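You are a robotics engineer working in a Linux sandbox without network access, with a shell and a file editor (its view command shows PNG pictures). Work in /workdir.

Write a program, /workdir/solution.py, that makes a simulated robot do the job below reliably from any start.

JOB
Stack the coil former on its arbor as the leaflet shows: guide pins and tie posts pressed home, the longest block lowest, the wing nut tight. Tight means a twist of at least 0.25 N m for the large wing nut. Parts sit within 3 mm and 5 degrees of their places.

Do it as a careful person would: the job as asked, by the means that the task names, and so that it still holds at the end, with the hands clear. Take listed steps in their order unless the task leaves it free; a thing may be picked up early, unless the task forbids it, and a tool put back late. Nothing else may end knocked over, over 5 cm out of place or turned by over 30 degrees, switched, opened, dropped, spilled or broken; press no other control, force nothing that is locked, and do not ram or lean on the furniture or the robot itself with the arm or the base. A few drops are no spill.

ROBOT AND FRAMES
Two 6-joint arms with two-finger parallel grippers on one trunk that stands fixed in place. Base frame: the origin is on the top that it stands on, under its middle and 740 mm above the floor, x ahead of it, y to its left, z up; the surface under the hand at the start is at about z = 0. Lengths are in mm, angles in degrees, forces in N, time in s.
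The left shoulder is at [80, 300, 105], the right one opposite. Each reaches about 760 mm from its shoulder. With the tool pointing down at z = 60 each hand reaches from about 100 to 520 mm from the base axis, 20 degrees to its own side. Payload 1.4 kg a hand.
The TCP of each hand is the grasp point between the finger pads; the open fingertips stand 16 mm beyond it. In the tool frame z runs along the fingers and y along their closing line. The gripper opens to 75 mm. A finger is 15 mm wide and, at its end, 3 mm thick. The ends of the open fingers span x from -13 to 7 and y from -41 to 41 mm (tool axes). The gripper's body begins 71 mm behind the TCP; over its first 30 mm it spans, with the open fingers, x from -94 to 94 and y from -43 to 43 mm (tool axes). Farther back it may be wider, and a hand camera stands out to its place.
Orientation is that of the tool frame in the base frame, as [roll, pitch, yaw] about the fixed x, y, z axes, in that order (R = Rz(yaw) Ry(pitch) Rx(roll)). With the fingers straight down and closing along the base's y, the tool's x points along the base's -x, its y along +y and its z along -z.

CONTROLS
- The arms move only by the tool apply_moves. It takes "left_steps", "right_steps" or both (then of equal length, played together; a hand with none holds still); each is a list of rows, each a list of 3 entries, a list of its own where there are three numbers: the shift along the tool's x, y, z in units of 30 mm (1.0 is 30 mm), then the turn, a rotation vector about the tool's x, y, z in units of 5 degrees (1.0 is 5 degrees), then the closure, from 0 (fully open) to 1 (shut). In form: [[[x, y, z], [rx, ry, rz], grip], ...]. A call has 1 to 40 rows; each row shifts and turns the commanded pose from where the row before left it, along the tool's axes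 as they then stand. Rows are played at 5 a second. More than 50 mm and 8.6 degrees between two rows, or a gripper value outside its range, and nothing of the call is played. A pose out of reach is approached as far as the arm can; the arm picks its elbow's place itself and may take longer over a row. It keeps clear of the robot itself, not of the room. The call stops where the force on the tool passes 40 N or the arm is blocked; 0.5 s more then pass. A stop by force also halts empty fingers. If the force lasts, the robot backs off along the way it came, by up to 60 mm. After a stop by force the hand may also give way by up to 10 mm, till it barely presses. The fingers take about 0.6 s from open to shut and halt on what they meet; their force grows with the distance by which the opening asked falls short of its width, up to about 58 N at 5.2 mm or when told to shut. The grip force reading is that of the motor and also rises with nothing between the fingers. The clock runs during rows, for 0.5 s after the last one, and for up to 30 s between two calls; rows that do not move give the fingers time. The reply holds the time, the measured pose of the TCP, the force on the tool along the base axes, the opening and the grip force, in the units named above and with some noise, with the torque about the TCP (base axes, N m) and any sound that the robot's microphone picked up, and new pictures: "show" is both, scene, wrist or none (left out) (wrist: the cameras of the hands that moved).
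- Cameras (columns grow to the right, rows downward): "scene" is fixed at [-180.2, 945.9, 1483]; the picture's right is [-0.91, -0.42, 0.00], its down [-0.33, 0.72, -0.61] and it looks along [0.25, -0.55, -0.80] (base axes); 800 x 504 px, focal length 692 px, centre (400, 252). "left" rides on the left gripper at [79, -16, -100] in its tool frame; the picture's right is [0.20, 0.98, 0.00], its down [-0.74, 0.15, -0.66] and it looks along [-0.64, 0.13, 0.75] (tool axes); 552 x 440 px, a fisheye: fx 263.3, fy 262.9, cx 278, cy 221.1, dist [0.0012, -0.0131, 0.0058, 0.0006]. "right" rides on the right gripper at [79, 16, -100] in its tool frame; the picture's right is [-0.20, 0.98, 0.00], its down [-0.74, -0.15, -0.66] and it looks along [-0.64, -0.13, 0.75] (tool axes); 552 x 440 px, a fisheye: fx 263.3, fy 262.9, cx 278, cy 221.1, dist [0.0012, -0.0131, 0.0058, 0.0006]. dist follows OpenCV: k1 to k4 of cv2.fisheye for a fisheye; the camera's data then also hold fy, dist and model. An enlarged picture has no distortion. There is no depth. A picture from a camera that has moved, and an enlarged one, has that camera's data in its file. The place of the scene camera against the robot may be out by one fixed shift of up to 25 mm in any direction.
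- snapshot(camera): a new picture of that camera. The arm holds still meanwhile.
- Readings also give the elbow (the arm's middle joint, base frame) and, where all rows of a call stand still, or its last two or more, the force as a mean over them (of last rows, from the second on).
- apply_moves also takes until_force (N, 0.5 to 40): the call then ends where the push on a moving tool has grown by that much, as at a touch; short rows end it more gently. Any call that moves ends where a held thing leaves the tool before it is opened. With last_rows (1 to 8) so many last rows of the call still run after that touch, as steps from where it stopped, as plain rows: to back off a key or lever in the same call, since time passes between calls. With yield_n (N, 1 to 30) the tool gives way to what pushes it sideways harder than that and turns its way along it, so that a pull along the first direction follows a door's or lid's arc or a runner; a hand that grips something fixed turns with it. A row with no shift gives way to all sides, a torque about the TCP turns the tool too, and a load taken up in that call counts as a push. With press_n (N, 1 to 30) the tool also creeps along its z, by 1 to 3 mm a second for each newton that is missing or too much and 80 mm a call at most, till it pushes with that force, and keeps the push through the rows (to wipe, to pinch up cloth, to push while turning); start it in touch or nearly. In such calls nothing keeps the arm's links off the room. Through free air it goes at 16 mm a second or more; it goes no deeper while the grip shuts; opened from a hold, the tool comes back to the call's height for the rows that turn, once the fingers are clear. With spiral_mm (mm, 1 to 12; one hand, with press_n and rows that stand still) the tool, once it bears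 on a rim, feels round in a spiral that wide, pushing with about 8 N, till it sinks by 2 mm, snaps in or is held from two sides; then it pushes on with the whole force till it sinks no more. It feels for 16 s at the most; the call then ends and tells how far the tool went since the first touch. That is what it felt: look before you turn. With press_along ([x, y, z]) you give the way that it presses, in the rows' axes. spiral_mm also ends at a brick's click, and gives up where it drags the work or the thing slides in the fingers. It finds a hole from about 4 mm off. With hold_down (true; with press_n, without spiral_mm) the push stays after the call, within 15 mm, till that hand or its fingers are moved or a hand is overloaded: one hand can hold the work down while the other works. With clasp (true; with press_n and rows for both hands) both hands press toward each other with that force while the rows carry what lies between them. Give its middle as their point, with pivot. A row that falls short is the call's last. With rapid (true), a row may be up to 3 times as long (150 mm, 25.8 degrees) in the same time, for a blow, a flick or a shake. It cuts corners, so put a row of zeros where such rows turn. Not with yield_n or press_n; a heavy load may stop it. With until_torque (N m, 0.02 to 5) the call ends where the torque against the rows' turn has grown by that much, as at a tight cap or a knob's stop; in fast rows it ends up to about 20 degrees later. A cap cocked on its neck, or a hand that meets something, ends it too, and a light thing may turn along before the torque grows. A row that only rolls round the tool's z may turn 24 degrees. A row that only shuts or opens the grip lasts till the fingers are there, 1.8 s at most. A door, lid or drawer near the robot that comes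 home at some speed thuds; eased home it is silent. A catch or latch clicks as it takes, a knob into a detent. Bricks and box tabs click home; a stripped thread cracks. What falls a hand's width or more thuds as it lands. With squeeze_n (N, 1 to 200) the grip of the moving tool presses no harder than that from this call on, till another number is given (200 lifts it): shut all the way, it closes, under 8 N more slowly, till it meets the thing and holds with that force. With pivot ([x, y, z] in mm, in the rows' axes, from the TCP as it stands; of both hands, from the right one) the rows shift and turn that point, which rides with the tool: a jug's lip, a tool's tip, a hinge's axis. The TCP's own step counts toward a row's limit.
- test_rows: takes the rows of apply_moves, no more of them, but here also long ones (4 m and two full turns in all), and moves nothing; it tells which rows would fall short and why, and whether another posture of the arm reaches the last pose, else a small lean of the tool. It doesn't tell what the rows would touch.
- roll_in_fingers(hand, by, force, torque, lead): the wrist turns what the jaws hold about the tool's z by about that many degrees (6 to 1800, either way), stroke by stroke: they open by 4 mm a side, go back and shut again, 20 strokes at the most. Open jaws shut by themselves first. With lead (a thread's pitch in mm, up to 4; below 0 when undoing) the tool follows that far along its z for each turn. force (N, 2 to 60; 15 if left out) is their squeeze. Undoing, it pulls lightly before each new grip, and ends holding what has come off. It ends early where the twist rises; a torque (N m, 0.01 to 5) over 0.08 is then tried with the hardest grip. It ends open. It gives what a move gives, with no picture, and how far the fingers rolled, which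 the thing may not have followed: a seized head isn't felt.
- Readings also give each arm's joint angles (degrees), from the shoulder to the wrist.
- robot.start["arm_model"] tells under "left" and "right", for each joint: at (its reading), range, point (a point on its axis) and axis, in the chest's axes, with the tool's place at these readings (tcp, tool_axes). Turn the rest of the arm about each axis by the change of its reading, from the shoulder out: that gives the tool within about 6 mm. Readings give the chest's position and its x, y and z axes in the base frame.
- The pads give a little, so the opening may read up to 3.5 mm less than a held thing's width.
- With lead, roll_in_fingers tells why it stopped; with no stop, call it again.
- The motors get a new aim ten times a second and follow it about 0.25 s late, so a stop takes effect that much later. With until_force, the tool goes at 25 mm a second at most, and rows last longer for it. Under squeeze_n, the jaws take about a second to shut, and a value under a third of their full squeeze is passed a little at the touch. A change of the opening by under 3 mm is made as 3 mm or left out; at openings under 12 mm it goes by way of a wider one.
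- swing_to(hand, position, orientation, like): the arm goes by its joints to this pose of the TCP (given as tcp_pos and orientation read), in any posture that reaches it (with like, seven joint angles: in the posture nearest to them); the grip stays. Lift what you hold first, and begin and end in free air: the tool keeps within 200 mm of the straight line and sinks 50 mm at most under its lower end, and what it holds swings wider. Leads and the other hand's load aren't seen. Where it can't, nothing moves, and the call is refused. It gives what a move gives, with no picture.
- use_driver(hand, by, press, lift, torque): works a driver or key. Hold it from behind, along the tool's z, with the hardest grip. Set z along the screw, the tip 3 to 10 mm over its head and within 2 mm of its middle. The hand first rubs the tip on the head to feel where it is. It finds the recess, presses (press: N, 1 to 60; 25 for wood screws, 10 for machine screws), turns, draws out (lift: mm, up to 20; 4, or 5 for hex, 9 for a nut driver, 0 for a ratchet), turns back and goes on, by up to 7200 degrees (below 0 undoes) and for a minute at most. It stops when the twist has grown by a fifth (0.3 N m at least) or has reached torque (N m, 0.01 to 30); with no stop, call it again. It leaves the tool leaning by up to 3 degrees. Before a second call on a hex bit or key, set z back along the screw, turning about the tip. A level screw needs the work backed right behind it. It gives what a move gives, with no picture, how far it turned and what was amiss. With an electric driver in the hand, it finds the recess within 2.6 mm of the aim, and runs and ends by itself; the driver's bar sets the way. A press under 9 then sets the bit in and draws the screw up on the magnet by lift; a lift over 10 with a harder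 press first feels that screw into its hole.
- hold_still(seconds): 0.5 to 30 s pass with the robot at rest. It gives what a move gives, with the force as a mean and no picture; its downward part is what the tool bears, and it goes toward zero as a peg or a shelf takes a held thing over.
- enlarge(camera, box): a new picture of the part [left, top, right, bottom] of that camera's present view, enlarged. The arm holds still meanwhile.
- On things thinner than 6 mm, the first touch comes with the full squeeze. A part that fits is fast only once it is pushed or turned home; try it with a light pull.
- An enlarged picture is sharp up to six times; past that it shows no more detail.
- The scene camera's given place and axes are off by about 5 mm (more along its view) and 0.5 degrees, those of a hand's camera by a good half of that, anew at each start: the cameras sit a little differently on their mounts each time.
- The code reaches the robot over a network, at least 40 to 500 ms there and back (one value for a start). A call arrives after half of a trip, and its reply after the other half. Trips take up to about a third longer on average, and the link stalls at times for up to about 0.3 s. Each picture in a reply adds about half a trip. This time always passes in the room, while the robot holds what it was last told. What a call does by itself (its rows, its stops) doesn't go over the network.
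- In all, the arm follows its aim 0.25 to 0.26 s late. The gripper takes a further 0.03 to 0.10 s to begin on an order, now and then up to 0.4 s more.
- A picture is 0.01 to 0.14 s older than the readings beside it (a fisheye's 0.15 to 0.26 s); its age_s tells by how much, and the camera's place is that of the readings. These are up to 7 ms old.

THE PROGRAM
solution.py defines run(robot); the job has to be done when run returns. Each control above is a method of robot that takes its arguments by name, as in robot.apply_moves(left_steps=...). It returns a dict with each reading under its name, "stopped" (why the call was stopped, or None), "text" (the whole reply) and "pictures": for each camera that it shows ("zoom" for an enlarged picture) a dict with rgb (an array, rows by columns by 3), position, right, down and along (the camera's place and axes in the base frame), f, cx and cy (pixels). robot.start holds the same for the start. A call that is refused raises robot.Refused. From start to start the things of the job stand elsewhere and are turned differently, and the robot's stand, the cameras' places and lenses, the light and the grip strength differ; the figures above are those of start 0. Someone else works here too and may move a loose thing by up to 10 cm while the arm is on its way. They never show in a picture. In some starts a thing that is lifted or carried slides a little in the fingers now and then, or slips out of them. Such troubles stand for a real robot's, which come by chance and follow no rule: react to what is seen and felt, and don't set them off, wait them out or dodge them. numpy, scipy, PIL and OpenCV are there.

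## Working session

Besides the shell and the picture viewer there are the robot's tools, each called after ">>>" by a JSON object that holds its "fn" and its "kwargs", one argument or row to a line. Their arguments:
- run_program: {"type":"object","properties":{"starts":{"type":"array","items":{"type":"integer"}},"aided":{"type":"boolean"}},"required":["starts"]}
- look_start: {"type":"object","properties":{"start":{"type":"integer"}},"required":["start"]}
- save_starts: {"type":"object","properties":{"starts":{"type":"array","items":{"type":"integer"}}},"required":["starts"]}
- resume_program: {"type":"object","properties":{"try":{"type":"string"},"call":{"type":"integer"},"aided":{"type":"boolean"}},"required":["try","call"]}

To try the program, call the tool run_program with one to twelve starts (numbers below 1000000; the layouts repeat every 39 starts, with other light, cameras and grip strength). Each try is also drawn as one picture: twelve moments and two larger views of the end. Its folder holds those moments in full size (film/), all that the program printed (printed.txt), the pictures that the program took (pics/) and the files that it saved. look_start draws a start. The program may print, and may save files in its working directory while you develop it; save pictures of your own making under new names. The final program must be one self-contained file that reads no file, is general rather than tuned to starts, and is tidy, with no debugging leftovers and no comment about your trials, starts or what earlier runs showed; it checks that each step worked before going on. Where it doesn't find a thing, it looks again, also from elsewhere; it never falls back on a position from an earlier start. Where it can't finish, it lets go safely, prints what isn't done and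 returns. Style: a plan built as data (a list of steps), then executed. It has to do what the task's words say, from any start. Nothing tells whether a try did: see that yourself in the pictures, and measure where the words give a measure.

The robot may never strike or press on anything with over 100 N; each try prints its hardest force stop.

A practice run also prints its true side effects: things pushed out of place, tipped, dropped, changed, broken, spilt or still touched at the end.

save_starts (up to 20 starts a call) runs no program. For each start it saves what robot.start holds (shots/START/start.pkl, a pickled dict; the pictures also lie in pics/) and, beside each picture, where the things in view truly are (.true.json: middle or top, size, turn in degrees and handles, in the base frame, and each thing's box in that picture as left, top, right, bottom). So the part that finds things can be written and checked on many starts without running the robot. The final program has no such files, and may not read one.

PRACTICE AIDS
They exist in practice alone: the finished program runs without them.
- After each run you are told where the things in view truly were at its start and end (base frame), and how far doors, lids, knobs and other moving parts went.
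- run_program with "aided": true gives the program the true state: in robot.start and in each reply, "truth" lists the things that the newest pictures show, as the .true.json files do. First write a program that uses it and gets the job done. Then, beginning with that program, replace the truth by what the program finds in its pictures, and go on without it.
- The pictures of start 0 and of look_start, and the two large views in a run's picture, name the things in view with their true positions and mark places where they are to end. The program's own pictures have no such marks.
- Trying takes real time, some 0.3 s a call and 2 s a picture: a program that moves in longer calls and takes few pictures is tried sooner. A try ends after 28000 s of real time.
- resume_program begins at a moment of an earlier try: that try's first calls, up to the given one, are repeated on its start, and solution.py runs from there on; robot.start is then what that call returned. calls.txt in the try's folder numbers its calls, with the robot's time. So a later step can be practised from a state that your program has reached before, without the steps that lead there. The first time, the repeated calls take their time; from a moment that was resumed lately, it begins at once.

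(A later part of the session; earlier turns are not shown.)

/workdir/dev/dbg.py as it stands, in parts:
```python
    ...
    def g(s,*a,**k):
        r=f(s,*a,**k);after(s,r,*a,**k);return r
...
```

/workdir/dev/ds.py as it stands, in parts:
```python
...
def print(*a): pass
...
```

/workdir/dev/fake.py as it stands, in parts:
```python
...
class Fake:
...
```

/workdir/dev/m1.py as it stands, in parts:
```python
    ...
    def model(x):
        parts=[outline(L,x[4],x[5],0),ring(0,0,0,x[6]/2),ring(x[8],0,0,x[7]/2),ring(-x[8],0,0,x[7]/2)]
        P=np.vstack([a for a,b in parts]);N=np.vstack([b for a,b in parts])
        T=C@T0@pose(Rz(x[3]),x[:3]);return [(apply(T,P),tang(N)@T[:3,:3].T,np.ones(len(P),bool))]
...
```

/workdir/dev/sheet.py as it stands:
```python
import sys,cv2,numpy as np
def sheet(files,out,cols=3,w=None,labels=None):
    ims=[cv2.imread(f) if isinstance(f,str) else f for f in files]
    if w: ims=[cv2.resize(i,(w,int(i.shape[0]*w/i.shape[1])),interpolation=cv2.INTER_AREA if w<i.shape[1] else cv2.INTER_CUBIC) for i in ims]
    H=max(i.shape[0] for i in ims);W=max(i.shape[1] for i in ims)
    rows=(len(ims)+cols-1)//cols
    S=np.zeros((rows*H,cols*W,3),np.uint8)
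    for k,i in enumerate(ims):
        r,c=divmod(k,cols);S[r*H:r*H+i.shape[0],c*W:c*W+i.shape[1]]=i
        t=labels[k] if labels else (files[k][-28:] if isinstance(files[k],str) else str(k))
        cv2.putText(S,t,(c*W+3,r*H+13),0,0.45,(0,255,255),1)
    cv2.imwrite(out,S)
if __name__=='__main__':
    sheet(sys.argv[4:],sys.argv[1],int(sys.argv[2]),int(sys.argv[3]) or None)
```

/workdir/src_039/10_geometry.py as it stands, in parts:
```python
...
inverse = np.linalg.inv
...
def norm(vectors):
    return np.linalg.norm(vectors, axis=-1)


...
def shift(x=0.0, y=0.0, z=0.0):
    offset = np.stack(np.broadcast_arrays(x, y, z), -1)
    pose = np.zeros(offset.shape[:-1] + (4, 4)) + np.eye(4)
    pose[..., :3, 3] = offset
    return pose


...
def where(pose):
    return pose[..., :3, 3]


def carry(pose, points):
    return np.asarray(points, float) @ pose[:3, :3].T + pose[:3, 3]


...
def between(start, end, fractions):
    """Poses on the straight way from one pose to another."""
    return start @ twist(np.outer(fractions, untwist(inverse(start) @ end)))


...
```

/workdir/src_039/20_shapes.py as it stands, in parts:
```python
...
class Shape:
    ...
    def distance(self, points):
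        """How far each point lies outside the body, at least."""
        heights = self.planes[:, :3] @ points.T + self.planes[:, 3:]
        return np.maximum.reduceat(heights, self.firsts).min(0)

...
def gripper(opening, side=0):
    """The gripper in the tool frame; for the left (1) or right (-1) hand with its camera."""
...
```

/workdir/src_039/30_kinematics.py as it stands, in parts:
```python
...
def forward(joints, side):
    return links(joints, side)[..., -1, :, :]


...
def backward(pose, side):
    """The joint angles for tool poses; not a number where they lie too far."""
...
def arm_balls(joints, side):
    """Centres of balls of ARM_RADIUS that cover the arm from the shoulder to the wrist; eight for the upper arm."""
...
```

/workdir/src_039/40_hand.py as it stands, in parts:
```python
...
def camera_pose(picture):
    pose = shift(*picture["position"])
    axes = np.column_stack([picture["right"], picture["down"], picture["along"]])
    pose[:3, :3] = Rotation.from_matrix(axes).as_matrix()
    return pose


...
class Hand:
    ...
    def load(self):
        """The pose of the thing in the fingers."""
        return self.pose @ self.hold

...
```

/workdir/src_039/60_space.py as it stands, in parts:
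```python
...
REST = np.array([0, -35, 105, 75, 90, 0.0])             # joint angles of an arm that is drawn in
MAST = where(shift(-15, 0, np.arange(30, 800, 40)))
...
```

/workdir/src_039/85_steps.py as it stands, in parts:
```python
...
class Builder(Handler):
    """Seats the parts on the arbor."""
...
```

```bash
cd /workdir; for s in 587 623; do echo == $s; cat runs/039_start$s/printed.txt; tail -n 75 runs/039_start$s/calls.txt | cut -c1-170 | head -50; done; cat runs/041_start587/notes.txt | cut -c1-900; cat runs/041_start623/notes.txt | cut -c1-900
```

```text
== 587
Setback: the left arm was stopped: out of reach.
Setback: the left arm was stopped: out of reach.
Setback: the left arm was stopped: out of reach.
Setback: the left arm was stopped: out of reach.
Setback: the left arm was stopped: out of reach.
Setback: the left arm was stopped: out of reach.
Setback: the left arm was stopped: out of reach.
Setback: the left arm was stopped: out of reach.
Setback: the left arm was stopped: out of reach.
Setback: the left arm was stopped: out of reach.
Setback: the left arm was stopped: out of reach.
Setback: the left arm was stopped: out of reach.
Stopped: the white block was given up. Not done: stack white block, stack plate, press_in tie post, press_in tie post, stack wing nut, screw_down wing nut.
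299 722.5 s enlarge
300 728.7 s apply_moves
301 733.1 s apply_moves
302 733.4 s enlarge
303 736.7 s apply_moves
304 738.3 s apply_moves
305 740.9 s apply_moves
306 741.2 s enlarge
307 746.4 s apply_moves
308 751.2 s apply_moves
309 751.4 s enlarge
310 752.2 s enlarge
311 755.8 s apply_moves
312 757.8 s apply_moves
313 758.1 s enlarge
314 758.8 s enlarge
315 762.1 s apply_moves
316 765.1 s apply_moves
317 767.3 s apply_moves
318 769.1 s apply_moves
319 770.9 s apply_moves
320 774.3 s apply_moves
321 774.5 s enlarge
322 775.3 s enlarge
323 781.4 s apply_moves
324 785.6 s apply_moves
325 785.9 s enlarge
326 789.2 s apply_moves
327 790.7 s apply_moves
328 793.1 s apply_moves
329 793.5 s enlarge
330 800.1 s apply_moves
331 804.2 s apply_moves
332 804.5 s enlarge
333 805.2 s enlarge
334 808.8 s apply_moves
335 811.0 s apply_moves
336 812.9 s apply_moves
337 816.1 s apply_moves
338 816.5 s enlarge
339 817.1 s enlarge
340 821.7 s apply_moves
341 826.8 s apply_moves
342 827.1 s enlarge
343 830.1 s apply_moves
344 831.1 s apply_moves
345 832.4 s swing_to
346 833.5 s apply_moves
347 834.7 s swing_to
348 835.8 s apply_moves
== 623
Setback: the guide pin lies otherwise than it did.
Setback: the yellow block lies otherwise than it did.
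Setback: the white block lies otherwise than it did.
Setback: the white block lies otherwise than it did.
Setback: the white block lies otherwise than it did.
Setback: the left arm was stopped: out of reach.
Setback: the left arm was stopped: out of reach.
Setback: the left arm was stopped: out of reach.
Setback: the left arm was stopped: out of reach.
Setback: the left arm was stopped: out of reach.
Setback: the left arm was stopped: out of reach.
Setback: the left arm finds no free way.
Setback: the left arm finds no free way.
Setback: the left arm finds no free way.
Stopped: the white block was given up. Not done: stack white block, stack plate, press_in tie post, press_in tie post, stack wing nut, screw_down wing nut.
423 932.8 s apply_moves
424 933.0 s enlarge
425 935.8 s apply_moves
426 937.4 s apply_moves
427 938.8 s apply_moves
428 941.2 s apply_moves
429 941.3 s enlarge
430 946.7 s apply_moves
431 950.4 s apply_moves
432 950.5 s enlarge
433 951.0 s enlarge
434 954.4 s apply_moves
435 956.1 s apply_moves
436 956.3 s enlarge
437 956.6 s enlarge
438 959.9 s apply_moves
439 961.9 s apply_moves
440 963.7 s apply_moves
441 966.6 s apply_moves
442 966.7 s enlarge
443 967.1 s enlarge
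444 974.0 s apply_moves
445 978.6 s apply_moves
446 978.7 s enlarge
447 980.3 s apply_moves
448 981.3 s apply_moves
449 982.3 s apply_moves
450 983.3 s apply_moves
451 986.6 s apply_moves
452 987.6 s apply_moves
453 988.6 s apply_moves
454 989.6 s apply_moves
455 990.6 s apply_moves
456 1000.1 s apply_moves
457 1000.2 s enlarge
458 1001.8 s apply_moves
459 1004.5 s apply_moves
460 1007.1 s apply_moves
461 1014.4 s apply_moves
462 1017.4 s apply_moves
463 1017.5 s enlarge
464 1019.1 s apply_moves
465 1020.1 s apply_moves
466 1023.3 s apply_moves
467 1032.2 s apply_moves
468 1032.3 s enlarge
469 1035.7 s apply_moves
470 1037.3 s apply_moves
471 1038.7 s apply_moves
472 1040.5 s apply_moves
5 14s up [159.  45. 123.] [-0.1  0.5  1.2 -1.1  0.7  1. ] True
6 17s hover [161.  51.  58.] [-0.5  0.8 -0.9 -1.   0.6  0.5] True
7 19s down [161.  51.  23.] [-0.5  0.7  1.  -1.2 -0.8 -0.8] True
8 21s more [160.  51.  21.] [-0.5  0.6  0.9 -1.2 -0.9 -0.8] True
9 23s more [160.  51.  20.] [-0.6  0.5  0.9 -1.1 -0.9 -0.8] True
10 25s more [161.  51.  19.] [-0.5  0.5  1.  -1.3 -0.9 -0.9] True
11 27s more [161.  51.  19.] [-0.5  0.5  1.1 -1.6 -0.9 -0.9] True
12 28s more [160.  51.  18.] [-0.5  0.8  1.  -1.4 -0.8 -0.7] True
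13 30s more [160.  51.  18.] [-0.6  0.9  1.1 -1.7 -0.8 -0.8] True
14 32s more [160.  51.  18.] [-0.6  1.   1.3 -2.1 -0.8 -0.8] True
15 34s more [160.  51.  18.] [-0.6  1.2  1.4 -2.4 -0.8 -0.8] True
16 36s more [160.  51.  18.] [-0.6  1.3  1.6 -2.8 -0.8 -0.8] True
17 38s more [160.  51.  18.] [-0.6  1.4  1.8 -3.1 -0.9 -0.7] True
18 40s more [160.  51.  18.] [-0.6  1.6  2.  -3.5 -0.9 -0.7] True
19 42s more [160.  51.  18.] [-0.5  1.8  2.1 -3.7 -0.8 -0.6] True
20 43s more [160.  51.  18.] [-0.5  2.   2.3 -4.  -0.8 -0.6] True
21 45s more [160.  51.  18.] [-0.6  2.2  2.5 -4.4 -0.8 -0.6] True
23 47s REFUSED swing_to it found no way there; nothing moved
23 47s SB the left arm did not get where it was sent
23 47s more apply_moves left joints allow a turn about the tool's z of: [90.0, 0.0]
23 47s more swing_to REFUSED it found no way there; nothing moved
23 47s more [160.  51.  18.] [-0.2  0.   0.  -0.  -0.1 -0.1] False
38 47s PROBE [((0, 0, 0), 'ok'), ((2, 0, 0), 'ok'), ((0, 0, 2), 'ok'), ((0, 0, -2), 'ok'), ((8, 0, 0), 'ok'), ((0, 0, 8), 'ok'), ((0, 8, 0), 'ok'), ((0, -8, 0), (" meet the robot's body", '7.0')), ((-8, 0, 0), 'ok'), ((0, 0, -8), 'ok'), ((25, 0, 0), 'ok'), ((0, 0, 25), 'ok'), ((0, 25, 0), 'ok'), ((0, -25, 0), (" meet the robot's body", '23.0')), ((-25, 0, 0), (" meet the robot's body", '10.0'))]
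38 47s relax [160.  51.  18.] [-0.2  0.   0.  -0.  -0.1 -0.1] False
40 53s REFUSED swing_to it found no way there; nothing moved
41 54s SB the left arm was stopped: out of reach
41 54s lift apply_moves left hand out of reach, approached as far as the arm can: row 1 (row 1: the arm would meet the robot's body; short by 5.0 mm and 0.0 degrees) left joints allow a turn about the tool's z of: [90.0, 0.0]
41 54s lift swing_to REFUSED it found no way there; nothing moved
41 54s lift swing_to 
41 54s lift [160.  51.  18.] [-0. -0. -0.  0. -0.  0.] False
41 54s relax [160.  51.  18.] [-0. -0. -0.  0. -0.  0.] False
43 55s REFUSED swing_to it found no way there; nothing moved
44 57s SB the left arm was stopped: out of reach
44 57s lift apply_moves left hand out of reach, approached as far as the arm can: row 1 (row 1: the arm would meet the robot's body; short by 10.0 mm and 1.0 degrees) left joints allow a turn about the tool's z of: [90.0, 0.0]
44 57s lift swing_to REFUSED it found no way there; nothing moved
44 57s lift swing_to 
44 57s lift [160.  51.  18.] [ 0. -0. -0.  0.  0.  0.] False
59 57s PROBE [((0, 0, 0), 'ok'), ((2, 0, 0), 'ok'), ((0, 0, 2), 'ok'), ((0, 0, -2), 'ok'), ((8, 0, 0), 'ok'), ((0, 0, 8), 'ok'), ((0, 8, 0), 'ok'), ((0, -8, 0), (" meet the robot's body", '8.0')), ((-8, 0, 0), (" meet the robot's body", '8.0')), ((0, 0, -8), 'ok'), ((25, 0, 0), 'ok'), ((0, 0, 25), 'ok'), ((0, 25, 0), 'ok'), ((0, -25, 0), (" meet the robot's body", '25.0')), ((-25, 0, 0), (" meet the robot's body", '25.0'))]
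5 13s up [ 238. -219.  199.] [ 0.2  1.1 -1.  -1.1  0.4  0.5] True
7 15s REFUSED swing_to it found no way there; nothing moved
8 15s REFUSED swing_to it found no way there; nothing moved
9 17s SB the left arm was stopped: out of reach
9 17s hover apply_moves left hand out of reach, approached as far as the arm can: row 9 (row 9: the arm would meet the other arm; short by 5.0 mm and 1.0 degrees) left joints allow a turn about the tool's z of: [0.0, -90.0]
9 17s hover swing_to REFUSED it found no way there; nothing moved
9 17s hover swing_to REFUSED it found no way there; nothing moved
9 17s hover apply_moves left joints allow a turn about the tool's z of: [150.0, -90.0]
9 17s hover [ 242. -223.  127.] [ 0.9 -3.1 -0.  -0.2 -0.   0.2] False
24 17s PROBE [((0, 0, 0), 'ok'), ((2, 0, 0), 'ok'), ((0, 0, 2), 'ok'), ((0, 0, -2), 'ok'), ((8, 0, 0), 'ok'), ((0, 0, 8), 'ok'), ((0, 8, 0), 'ok'), ((0, -8, 0), 'ok'), ((-8, 0, 0), 'ok'), ((0, 0, -8), 'ok'), ((25, 0, 0), 'ok'), ((0, 0, 25), 'ok'), ((0, 25, 0), 'ok'), ((0, -25, 0), 'ok'), ((-25, 0, 0), 'ok')]
25 19s relax [ 244. -222.  126.] [ 0.5 -1.1 -0.2 -0.1 -0.1  0. ] False
26 22s lift [ 245. -222.  141.] [ 0.6  0.2 -2.   1.6  0.2  0.2] False
27 22s relax [ 245. -221.  140.] [ 0.2  0.3 -0.8  0.6  0.   0.1] False
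28 25s lift [ 246. -220.  154.] [ 0.5  0.5 -2.8  1.6  0.3  0.1] False
43 25s PROBE [((0, 0, 0), 'ok'), ((2, 0, 0), 'ok'), ((0, 0, 2), 'ok'), ((0, 0, -2), 'ok'), ((8, 0, 0), 'ok'), ((0, 0, 8), 'ok'), ((0, 8, 0), 'ok'), ((0, -8, 0), 'ok'), ((-8, 0, 0), 'ok'), ((0, 0, -8), 'ok'), ((25, 0, 0), 'ok'), ((0, 0, 25), 'ok'), ((0, 25, 0), 'ok'), ((0, -25, 0), 'ok'), ((-25, 0, 0), 'ok')]
```

```bash
cd /workdir; cat dev/lib.py dev/fake.py tmp/t5.py; sed -n 1,117p src/20_shapes.py
```

```text
"""load all src modules into one namespace"""
import glob,sys,pickle,json,os,re,time
sys.path.insert(0,'/workdir/dev')
from sheet import sheet
for _f in sorted(glob.glob('/workdir/src/[0-9]*.py')):
    exec(compile(open(_f).read(),_f,'exec'))
with contextlib.suppress(OSError): os.remove('/workdir/tmp/s.png')
np.set_printoptions(precision=2,suppress=True,linewidth=200)
@functools.lru_cache(maxsize=4)
def load_log(run):
    L=pickle.load(open(f'/workdir/runs/{run}/log.pkl','rb'))
    files=sorted(glob.glob(f'/workdir/runs/{run}/pics/*.png'),key=lambda f:int(os.path.basename(f).split('_')[0]))
    for k,p in L[0][2]['pictures'].items(): p['file']=f'/workdir/runs/{run}/pics/000_{k}.png'
    files=[f for f in files if not os.path.basename(f).startswith('000_')]
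    ps=[p for nm,a,r in L[1:] if not isinstance(r,str) for p in r['pictures'].values()]
    for p,f in zip(ps[::-1],files[::-1]): p['file']=f
    return L
def with_rgb(run,n,r):
    r=dict(r);r['pictures']={k:dict(p,rgb=cv2.imread(p['file'])[:,:,::-1].copy() if os.path.exists(p.get('file','')) else np.ones((440,552,3),np.uint8)) for k,p in r['pictures'].items()};return r
class Replay:
    class Refused(Exception): pass
    class End(BaseException): pass
    def __init__(s,run,until=None):
        s.run=run;s.log=load_log(run);s.n=0;s.start=with_rgb(run,0,s.log[0][2]);s.until=until or len(s.log)-1;s.t=0
    def __getattr__(s,name):
        def call(**k):
            if s.n>=s.until: raise s.End('end of log')
            s.n+=1;nm,args,r=s.log[s.n]
            if nm!=name: raise s.End(f'call {s.n}: {name} but log has {nm}')
            if isinstance(r,str): raise s.Refused(r)
            s.t=r.get('t',s.t);return with_rgb(s.run,s.n,r)
        return call
def truths(run):
    out={}
    for nm,a,r in load_log(run):
        if isinstance(r,str): continue
        tr=r.get('truth') or []
        for l in (tr.values() if isinstance(tr,dict) else [tr]):
            for t in l:
                c=np.array(t['centre'])
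                if not any(norm(c-np.array(o['centre']))<4 for o in out.setdefault(t['name'],[])): out[t['name']].append(t)
    return out
def survey_views(run):
    """Hands and views of a logged run (uncalibrated)"""
    R=Replay(run);H={n:Hand(R,n) for n in('left','right')};V=[]
    for n,(nm,a,r) in enumerate(R.log):
        if nm=='apply_moves' or nm=='swing_to':
            h=H[a['hand'] if nm=='swing_to' else 'left' if 'left_steps' in a else 'right']
            if nm=='swing_to': h.aim=backward(h.reading,h.side)
            else:
                T=forward(h.aim,h.side)
                for s,w,g in a[h.name+'_steps']: T=T@twist(np.r_[np.array(s)*30,np.array(w)*5])
                h.aim=backward(T,h.side)
            if not isinstance(r,str): h.take(r)
        elif nm in('snapshot','enlarge'):
            V.append(View(H[a['camera']],list(with_rgb(run,n,r)['pictures'].values())[0]));V[-1].n=n
    return H,V
def draw(view,items,k=1,blockers=(),crop=None):
    """items: (shape,pose[,bgr])"""
    im=cv2.resize(view.picture['rgb'][:,:,::-1],None,fx=k,fy=k,interpolation=cv2.INTER_CUBIC)
    for it in items:
        for u in (view.expect(it[0],it[1],blockers)[1]+.5)*k-.5:
            cv2.circle(im,(int(u[0]*16),int(u[1]*16)),10 if k<2 else 14,it[2] if len(it)>2 else (255,0,255),-1,cv2.LINE_AA,4)
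    if crop is not None:
        c=view.pixels(np.asarray(crop[0],float));im=cv2.getRectSubPix(im,(crop[1],crop[1]),tuple(float(x) for x in c*k))
    return im
def calibrated(st,run='011'):
    D=pickle.load(open(f'/workdir/tmp/cal_{st}.pkl','rb'));w=World(Replay(f'{run}_start{st}'));w.arbor.pose=D['arbor'];V=[]
    for h in w.hands: h.model.errors=D['errors'][h.name]
    for d in D['views']:
        h=w.hands[d['hand']=='right'];h.joints=d['joints'];V.append(View(h,d['picture']))
    return w,V
def ray(view,px):
    p=view.picture;d=(np.array(px,float)-[p['cx'],p['cy']])/[p['f'],p.get('fy',p['f'])]
    if p.get('model')=='fisheye':
        r=norm(d);a=r
        for _ in range(8): a=r/np.polyval([*p['dist'][::-1],1],a*a)
        d=np.r_[d/r*np.sin(a),np.cos(a)]
    else: d=unit(np.r_[d,1])
    return view.pose[:3,:3]@d
def on_plane(view,px,z):
    d=ray(view,px);return view.eye+d*(z-view.eye[2])/d[2]
def triangulate(obs):
    A=[];b=[]
    for v,px in obs:
        d=ray(v,px);P=np.eye(3)-np.outer(d,d);A.append(P);b.append(P@v.eye)
    return np.linalg.lstsq(np.vstack(A),np.concatenate(b),rcond=None)[0]
def run_views(run,ns=None):
    """views of a logged run with its final calibration, by call number; things from world.pkl"""
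    D=pickle.load(open(f'/workdir/runs/{run}/world.pkl','rb'));R=Replay(run);H={n:Hand(R,n) for n in('left','right')};V={}
    for h,e in zip(H.values(),D['errors']): h.model.errors=e
    for n,(nm,a,r) in enumerate(R.log):
        if nm in('apply_moves','swing_to'):
            h=H[a['hand'] if nm=='swing_to' else 'left' if 'left_steps' in a else 'right']
            if nm=='swing_to': h.aim=backward(h.reading,h.side)
            else:
                T=forward(h.aim,h.side)
                for s,w,g in a[h.name+'_steps']: T=T@twist(np.r_[np.array(s)*30,np.array(w)*5])
                h.aim=backward(T,h.side)
            if not isinstance(r,str): h.take(r)
        elif nm in('snapshot','enlarge') and (ns is None or n in ns):
            V[n]=View(H[a['camera']],list(with_rgb(run,n,r)['pictures'].values())[0])
    return V,D['things']
def truth_world(n):
    """a World from the saved truth; the arbor's place is only guessed"""
    w=Builder(Fake(n));T=[]
    for f in glob.glob(f'/workdir/shots/{n}/pics/*.true.json'):
        for t in json.load(open(f))['things']:
            if not any(o['name']==t['name'] and norm(np.subtract(o['centre'],t['centre']))<4 for o in T): T.append(t)
    K={'cheek':PLATE,'red':RED,'yellow':YELLOW,'green':GREEN,'blue':BLUE,'white':WHITE,'guide':PIN,'brass':POST,'large':NUT}
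    w.things.remove(w.all(UNSEEN)[0]);w.floor=10.
    for t in T:
        k=K.get(t['name'].split()[0]);c=t['centre']
        if k is None or not w.lost(k): continue
        P=shift(c[0],c[1])@turn(Z,t['yaw']-90*(k in(NUT,POST)))@k.rests[int(k is NUT and t['tilt']<95)]
        w.lost(k)[0].pose=shift(c[0],c[1],5) if k is PIN else P
        if k is PLATE: w.things.append(Thing(RIBS,P))
    a,b=[where(t.pose) for t in w.all(PIN)];w.all(PIN_BLOCK)[0].pose=shift(*((a+b)/2)[:2])@turn(Z,np.degrees(np.arctan2(*(a-b)[1::-1])))
    c=np.mean([where(t.pose) for t in w.all(PLATE)],0);pts=np.vstack([carry(P,s.cloud) for s,P,_ in w.bodies()])
    def gap(x,y): return min(ARBOR.shape.distance(carry(inverse(shift(x,y,10)@turn(Z,90)),pts*[1,1,0])).min(),POST_BLOCK.shape.distance(carry(inverse(shift(x-105,y-55)@turn(Z,90)),pts*[1,1,0])).min(),20)-abs(y-c[1]+295)*.05-abs(x-385)*.05
    x,y=max(((x,y) for x in(285,335,385) for y in c[1]-np.arange(250,345,10)),key=lambda p:gap(*p))
    w.arbor.pose=shift(x,y,BASE_TOP)@turn(Z,90);w.all(POST_BLOCK)[0].pose=shift(x-105,y-55)@turn(Z,90);w.bench=BENCH+[x,y]
    w.things.append(Thing(LEAFLET,shift(x+192,y)@turn(Y,30)))
    return w
def trace(run,a,b):
    """aim less place of each joint after each call"""
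    L=load_log(run);aim={}
    for n,(nm,k,r) in enumerate(L[:b+1]):
        if isinstance(r,str) or nm not in('apply_moves','swing_to'): continue
        name=k.get('hand') or ('left' if 'left_steps' in k else 'right');side=1 if name=='left' else -1
        P=shift(*r[name+'_tcp_pos']);P[:3,:3]=Rotation.from_euler('xyz',r[name+'_orientation'],degrees=True).as_matrix()
        if nm=='swing_to':
            T=shift(*k['position']);T[:3,:3]=Rotation.from_euler('xyz',k['orientation'],degrees=True).as_matrix()
        else:
            T=aim[name]
            for s,w,g in k[name+'_steps']: T=T@twist(np.r_[np.array(s)*30,np.array(w)*5])
        aim[name]=T;q=backward(P,side)
        if n>=a: print(n,name[0],len(k.get(name+'_steps',[])),'q',q.round(1),'lag',(backward(T,side)-q).round(1),'z',round(P[2,3],1),'F',np.round(r[name+'_ft_force']),'w',r[name+'_grip_width'],(r['stopped'] or '')[:40])
def replay_from(run,tag,until=None):
    """(Replay, Builder) at a MARK of a logged run"""
    src=open('/workdir/dev/dbg.py').read();exec(src[src.index('def load_world'):src.index('def mark')],globals())
    n=int([l for l in open(f'/workdir/runs/{run}/notes.txt') if l.strip().endswith(f'MARK {tag}')][0].split()[0])
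    R=Replay(run,until);R.n=n;R.start=[r for _,_,r in R.log[:n+1] if 'left_tcp_pos' in r][-1]
    return R,load_world(Builder,R,f'/workdir/runs/{run}/state_{tag}.pkl')
def spy(shape,IM,R,calls,**k):
    """draw the best fit of this shape in the views at these calls"""
    global fit
    f0=fit;best={}
    def fit(sh,start,frame,spread,views,blockers=(),*a,**kw):
        F=f0(sh,start,frame,spread,views,blockers,*a,**kw)
        if sh is shape and R.n in calls and F.support>best.get(R.n,0):
            best[R.n]=F.support
            for i,v in enumerate(views):
                s=f0(sh,F.pose,frame,[.01]*6,[v],blockers,(2,))
                im=draw(v,[(sh,F.pose),(ARBOR.shape,W.arbor.pose,(0,255,0))],1,[b for b in blockers if b[0] is not ARBOR.shape]);cv2.putText(im,f'{F.support:.2f} own {s.support:.2f} seen {s.seen:.2f}',(60,30),0,.8,(0,255,255),2);IM[R.n,i]=im
        return F
"""kinematic stand-in for the robot: checks rows, no pictures"""
class Fake:
    class Refused(Exception): pass
    def __init__(s,n):
        s.start=pickle.load(open(f'/workdir/shots/{n}/start.pkl','rb'));s.r=dict(s.start);s.t=0;s.T={}
        for h in('left','right'):
            T=shift(*s.r[h+'_tcp_pos']);T[:3,:3]=Rotation.from_euler('xyz',s.r[h+'_orientation'],degrees=True).as_matrix();s.T[h]=T
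    def rep(s):
        for h,T in s.T.items():
            s.r[h+'_tcp_pos']=where(T).copy();s.r[h+'_orientation']=Rotation.from_matrix(T[:3,:3]).as_euler('xyz',degrees=True)
        s.r.update(stopped=None,t=s.t);return s.r
    def swing_to(s,**k): return s.rep()
    def apply_moves(s,**k):
        for h in s.T:
            for a,b,g in k.get(h+'_steps',[]):
                assert norm(np.array(a))*30<50 and norm(np.array(b))*5<8.6
                s.T[h]=s.T[h]@twist(np.r_[np.array(a)*30,np.array(b)*5]);s.t+=.2;s.r[h+'_grip_width']=75*(1-g)
        s.t+=.7;return s.rep()
    def snapshot(s,camera): return s.start
exec(open('/workdir/dev/lib.py').read());exec(open('/workdir/dev/fake.py').read())
F=Fake(2);W=Builder(F);h=W.hands[0];W.floor=0
for run,n,op in(('587',389,45),('623',496,45),('623',507,45),('623',537,28),('623',545,28)):
    P=camera_pose(json.load(open(f'/workdir/runs/039_start{run}/pics/{n}_zoom.json')))
    for dz in (0,-40) if n<530 else (0,):
      T=shift(z=dz)@P@inverse(h.model.mount);q=backward(T,1)
      g=gripper(op,1);arm=arm_balls(q,1);back=inverse(T);o=arm_balls(REST,-1)
      print(run,n,dz,where(T).round(),q.round(1),'mast',g.distance(carry(back,MAST)).min().round(),'stands',g.distance(carry(back,STANDS)).min().round(),'feet',g.distance(carry(back,FEET)).min().round(),'own',g.distance(carry(back,arm[:8])).min().round(),'other',g.distance(carry(back,o)).min().round(),'arm-mast',cdist(arm,MAST).min().round(),'low',carry(T,g.corners)[:,2].min().round())
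print(F.start['text'][:1500]);print(F.start.keys())
import collections
for d in sorted(glob.glob('/workdir/runs/03[0-2]*/notes.txt')):
    N=[int(l.split()[0]) for l in open(d) if 'out of reach' in l]
    if N:
        L=pickle.load(open(d[:-9]+'log.pkl','rb'))
        for i,(nm,a,r) in enumerate(L):
            if not isinstance(r,str) and 'out of reach' in r['text']: print(d[14:26],i,len(a.get('left_steps',a.get('right_steps',[]))),r['text'][:330].replace('\n',' '))
            if isinstance(r,str): print(d[14:26],i,r[:300])
# ------------------------------------------------------------------------------------------------------ shapes

def box(xs, ys, zs):
    return np.column_stack(grid(xs, ys, zs)).astype(float)


def slab(length, width, radius, low, high):
    """The corners of a plate with rounded ends."""
    angles = np.linspace(0, 90, 9) * RAD
    quarter = np.column_stack([length / 2 - radius * (1 - np.cos(angles)), width / 2 - radius * (1 - np.sin(angles))])
    return np.array([[sx * x, sy * y, z] for x, y in quarter for sx in (1, -1) for sy in (1, -1) for z in (low, high)])


def lathe(*profile):
    """The corners of a turned piece, from (radius, height) pairs."""
    angles = np.arange(0, 360, 15) * RAD
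    return np.array([[r * math.cos(a), r * math.sin(a), z] for r, z in profile for a in angles])


class Shape:
    """A body of convex pieces, with samples of its edges (to see it) and of its surface (to avoid it).

    An edge sample holds a point, the edge's direction and the normals of the two faces that meet there.
    Holes are given as (x, z, diameter) of their rims, which lie in the top or the bottom of the first piece.
    """

    def __init__(self, pieces, holes=(), step=3.0, spacing=5.0):
        self.hulls = [ConvexHull(corners) for corners in pieces]
        planes = [np.unique(hull.equations.round(4), axis=0) for hull in self.hulls]
        self.planes = np.vstack(planes)
        self.firsts = np.cumsum([0] + [len(p) for p in planes[:-1]])
        self.corners = np.vstack([hull.points[hull.vertices] for hull in self.hulls])
        self.middle = (self.corners.min(0) + self.corners.max(0)) / 2
        self.radius = norm(self.corners - self.middle).max()
        self.holes, self.step, self.spacing = holes, step, spacing

    def edges(self):
        samples = []
        for hull in self.hulls:
            normals = hull.equations[:, :3]
            for i, k in np.ndindex(hull.neighbors.shape):
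                j = hull.neighbors[i, k]
                if i < j and normals[i] @ normals[j] < 0.9999:
                    a, b = hull.points[np.delete(hull.simplices[i], k)]
                    count = math.ceil(norm(b - a) / self.step)
                    samples += [[a + (b - a) * (n + 0.5) / count, unit(b - a), normals[i], normals[j]]
                                for n in range(count)]
        points, _, first, second = np.swapaxes(samples, 0, 1)
        seam = (self.distance(points + first) < 0.42) | (self.distance(points + second) < 0.42)
        samples = list(np.array(samples)[~seam])
        for x, z, diameter in self.holes:
            face = [0, 0, 1 if z >= self.hulls[0].max_bound[Z] else -1]
            for rim in turn(Z, np.arange(0, 360, 22.5)):
                samples.append([rim[:3, X] * diameter / 2 + [x, 0, z], rim[:3, Y], face, face])
        return np.array(samples, float)

    def cloud(self):
        points = [self.corners, self.edges[:, 0]]
        random = np.random.default_rng(0)
        for hull in self.hulls:
            for a, b, c in hull.points[hull.simplices]:
                count = int(4 * norm(np.cross(b - a, c - a)) / self.spacing ** 2)
                points.append(random.dirichlet((1, 1, 1), count) @ [a, b, c])
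        points = np.vstack(points)
        return points[np.unique(np.floor(points / self.spacing), axis=0, return_index=True)[1]]

    def distance(self, points):
        """How far each point lies outside the body, at least."""
        heights = self.planes[:, :3] @ points.T + self.planes[:, 3:]
        return np.maximum.reduceat(heights, self.firsts).min(0)

    def hides(self, eye, points, grow=0.0):
        """Which points lie behind the body, grown by so much, as seen from the eye."""
        at_eye = (self.planes[:, :3] @ eye + self.planes[:, 3] - grow)[:, None]
        at_point = self.planes[:, :3] @ points.T + self.planes[:, 3:] - grow
        crossing = at_eye / (at_eye - at_point + 1e-9)
        enter = np.where(at_eye > 0, np.where(at_point > 0, 2, crossing), 0)
        leave = np.where((at_eye <= 0) & (at_point > 0), crossing, 1)
        return (np.maximum.reduceat(enter, self.firsts) < np.minimum.reduceat(leave, self.firsts)).any(0)

    def outline(self, eye):
        """The edge samples that face the eye: silhouettes, creases and rims of holes."""
        points, _, first, second = self.edges.swapaxes(0, 1)
        sight = unit(eye - points)
        facing = np.stack([(first * sight).sum(1), (second * sight).sum(1)])
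        bend = (first * second).sum(1)
        silhouette = (facing[0] > 0) != (facing[1] > 0)
        crease = (facing.min(0) > 0) & (bend < 0.85)
        rim = (facing[0] > 0.3) & (bend > 0.99999)
        edges = self.edges[silhouette | crease | rim]
        return edges[~self.hides(eye, edges[:, 0], -0.3)]


OPEN = 75.0
FINGER = [[(7, 16, 2.7), (-4, 16, 2.7), (-16.2, 2.2, 4), (-26.4, -13, 6), (8.6, -13, 6.7)],
          [(-26.4, -13, 6), (8.6, -13, 6.7), (-49, -45, 15), (9.2, -45, 19.3)],
          [(-49, -45, 15), (9.2, -45, 19.3), (9.5, -58, 25), (9.5, -71, 25), (-93, -71, 18), (-93, -56, 18)]]


def fingers(opening, count):
    """The outermost pieces of both fingers; FINGER gives each as (x, z, thickness) along its rim."""
    return [np.array([[x, side * (opening / 2 + out), z] for x, z, thick in rim for out in (0, thick)])
            for rim in FINGER[:count] for side in (1, -1)]


@functools.lru_cache(maxsize=None)
def gripper(opening, side=0):
    """The gripper in the tool frame; for the left (1) or right (-1) hand with its camera."""
    pieces = fingers(opening, 3) + [box((-95, 11), (-44, 44), (-94, -71)), box((-73, -11), (-31, 31), (-170, -94))]
    if side:
        pieces += [box((72, 104), (-16 * side - 15, -16 * side + 15), (-119, -86)),
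                   np.vstack([box((-11, -10), (-12, 12), (-134, -112)), box((80, 81), (-24, 24), (-124, -106))])]
    return Shape(pieces, step=8, spacing=10)
```

```bash
cd /workdir; export OMP_NUM_THREADS=1; grep -n "^BENCH" src/*.py; sed -n '386,410p' runs/039_start587/calls.txt | tr '\n' ';'; echo; sed -n '494,575p' runs/039_start623/calls.txt | tr '\n' ';'; cat > tmp/t6.py <<'E'
exec(open('/workdir/dev/lib.py').read());exec(open('/workdir/dev/fake.py').read())
F=Fake(2);W=Builder(F);h=W.hands[0];W.floor=0
def rep(tag,q,op):
    T=forward(q,1);g=gripper(op,1);arm=arm_balls(q,1);back=inverse(T);o=arm_balls(REST,-1);O=forward(REST,-1);og=gripper(75,-1)
    c=carry(T,g.corners);k=np.argmin(norm(c[:,:2]-[-15,0]))
    print(tag,where(T).round(),q.round(1),'mast',g.distance(carry(back,MAST)).min().round(),'own',g.distance(carry(back,arm[:8])).min().round(),'g-oarm',g.distance(carry(back,o)).min().round(),'g-og',gripper(75,1).distance(carry(back@O,og.cloud)).min().round(),'arm-og',og.distance(carry(inverse(O),arm)).round()[-6:],'arm-oarm',cdist(arm,o).min().round(),'nearest corner',c[k].round())
for run,n,op in(('587',389,45),('623',496,45),('623',507,45),('623',537,28),('623',545,28)):
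    P=camera_pose(json.load(open(f'/workdir/runs/039_start{run}/pics/{n}_zoom.json')))
    for dz in (0,-40) if n<530 else (0,): rep((run,n,dz),backward(shift(z=dz)@P@inverse(h.model.mount),1),op)
q=np.array([75.2,41.3,69.6,32.2,111.3,26.4])
for s in (0,.3,.5,.6,.7,.8,1): rep(s,backward(between(forward(q+[0,-15,0,0,0,0],1),forward(q,1),[s])[0],1),45)
im=cv2.imread('/workdir/start0/pics/000_scene.png');cv2.imwrite('/workdir/tmp/s.png',cv2.resize(im[100:420,300:700],None,fx=2.5,fy=2.5,interpolation=cv2.INTER_CUBIC))
E
python3 tmp/t6.py
```

```text
src/55_things.py:129:BENCH = np.array([(-450, -612), (395, 612)])            # its corners, from the arbor; walls stand ahead and right

494 1076.3 s enlarge;495 1083.3 s enlarge;496 1099.0 s apply_moves;497 1108.6 s apply_moves;('587', 389, 0) [160.  51.  56.] [ 81.5 -11.7 134.1  39.2 124.9  65.2] mast 52.0 own 118.0 g-oarm 261.0 g-og 213.0 arm-og [367. 342. 317. 292. 289. 287.] arm-oarm 381.0 nearest corner [ 2. 54. 86.]
('587', 389, -40) [160.  51.  16.] [ 81.5  -7.5 140.6  28.5 124.9  65.2] mast 55.0 own 122.0 g-oarm 255.0 g-og 207.0 arm-og [360. 340. 320. 300. 298. 298.] arm-oarm 377.0 nearest corner [ 2. 54. 46.]
('623', 496, 0) [nan nan nan] [66.1  nan  nan  nan 88.4  3. ] mast nan own nan g-oarm nan g-og nan arm-og [nan nan nan nan nan nan] arm-oarm nan nearest corner [nan nan nan]
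('623', 496, -40) [nan nan nan] [66.1  nan  nan  nan 88.4  3. ] mast nan own nan g-oarm nan g-og nan arm-og [nan nan nan nan nan nan] arm-oarm nan nearest corner [nan nan nan]
('623', 507, 0) [ 243. -225.   61.] [ 75.2  41.3  69.6  32.2 111.3  26.4] mast 144.0 own 206.0 g-oarm 104.0 g-og 31.0 arm-og [184. 156. 128. 100.  85.  76.] arm-oarm 196.0 nearest corner [ 125. -121.   80.]
('623', 507, -40) [ 243. -225.   21.] [ 75.2  43.2  75.5  24.3 111.3  26.4] mast 144.0 own 226.0 g-oarm 97.0 g-og 57.0 arm-og [184. 158. 133. 107.  97.  87.] arm-oarm 179.0 nearest corner [ 125. -121.   40.]
('623', 537, 0) [ 256. -237.   60.] [ 74.2  42.5  68.9  28.2 110.8  23.1] mast 146.0 own 226.0 g-oarm 111.0 g-og 23.0 arm-og [184. 156. 129. 101.  86.  76.] arm-oarm 198.0 nearest corner [ 141. -129.   72.]
('623', 545, 0) [ 256. -236.   60.] [ 74.2  42.5  69.   28.2 110.5  21.8] mast 145.0 own 228.0 g-oarm 113.0 g-og 24.0 arm-og [184. 157. 129. 101.  87.  76.] arm-oarm 198.0 nearest corner [ 122. -147.   72.]
0 [ 241. -219.  200.] [ 75.2  26.3  69.6  32.2 111.3  26.4] mast 133.0 own 206.0 g-oarm 77.0 g-og -9.0 arm-og [223. 190. 158. 126. 106.  86.] arm-oarm 184.0 nearest corner [ 123. -115.  185.]
0.3 [ 241. -221.  158.] [ 75.2  29.8  71.2  31.6 111.3  26.4] mast 137.0 own 206.0 g-oarm 89.0 g-og -8.0 arm-og [212. 181. 150. 119. 101.  83.] arm-oarm 189.0 nearest corner [ 123. -116.  153.]
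0.5 [ 241. -222.  130.] [ 75.2  32.6  71.5  31.5 111.3  26.4] mast 138.0 own 206.0 g-oarm 105.0 g-og -2.0 arm-og [204. 174. 144. 113.  97.  81.] arm-oarm 197.0 nearest corner [ 123. -117.  132.]
0.6 [ 242. -223.  116.] [ 75.2  34.2  71.5  31.5 111.3  26.4] mast 133.0 own 207.0 g-oarm 112.0 g-og 4.0 arm-og [200. 170. 140. 111.  95.  79.] arm-oarm 201.0 nearest corner [ 124. -118.  122.]
0.7 [ 242. -223.  102.] [ 75.2  35.8  71.2  31.6 111.3  26.4] mast 130.0 own 207.0 g-oarm 113.0 g-og 8.0 arm-og [196. 167. 137. 108.  93.  76.] arm-oarm 206.0 nearest corner [ 124. -118.  111.]
0.8 [ 242. -224.   88.] [ 75.2  37.5  70.9  31.7 111.3  26.4] mast 135.0 own 207.0 g-oarm 111.0 g-og 16.0 arm-og [192. 163. 134. 105.  91.  76.] arm-oarm 209.0 nearest corner [ 124. -119.  100.]
1 [ 242. -225.   60.] [ 75.2  41.3  69.6  32.2 111.3  26.4] mast 144.0 own 206.0 g-oarm 104.0 g-og 31.0 arm-og [184. 156. 127.  99.  85.  76.] arm-oarm 195.0 nearest corner [ 125. -121.   79.]
```

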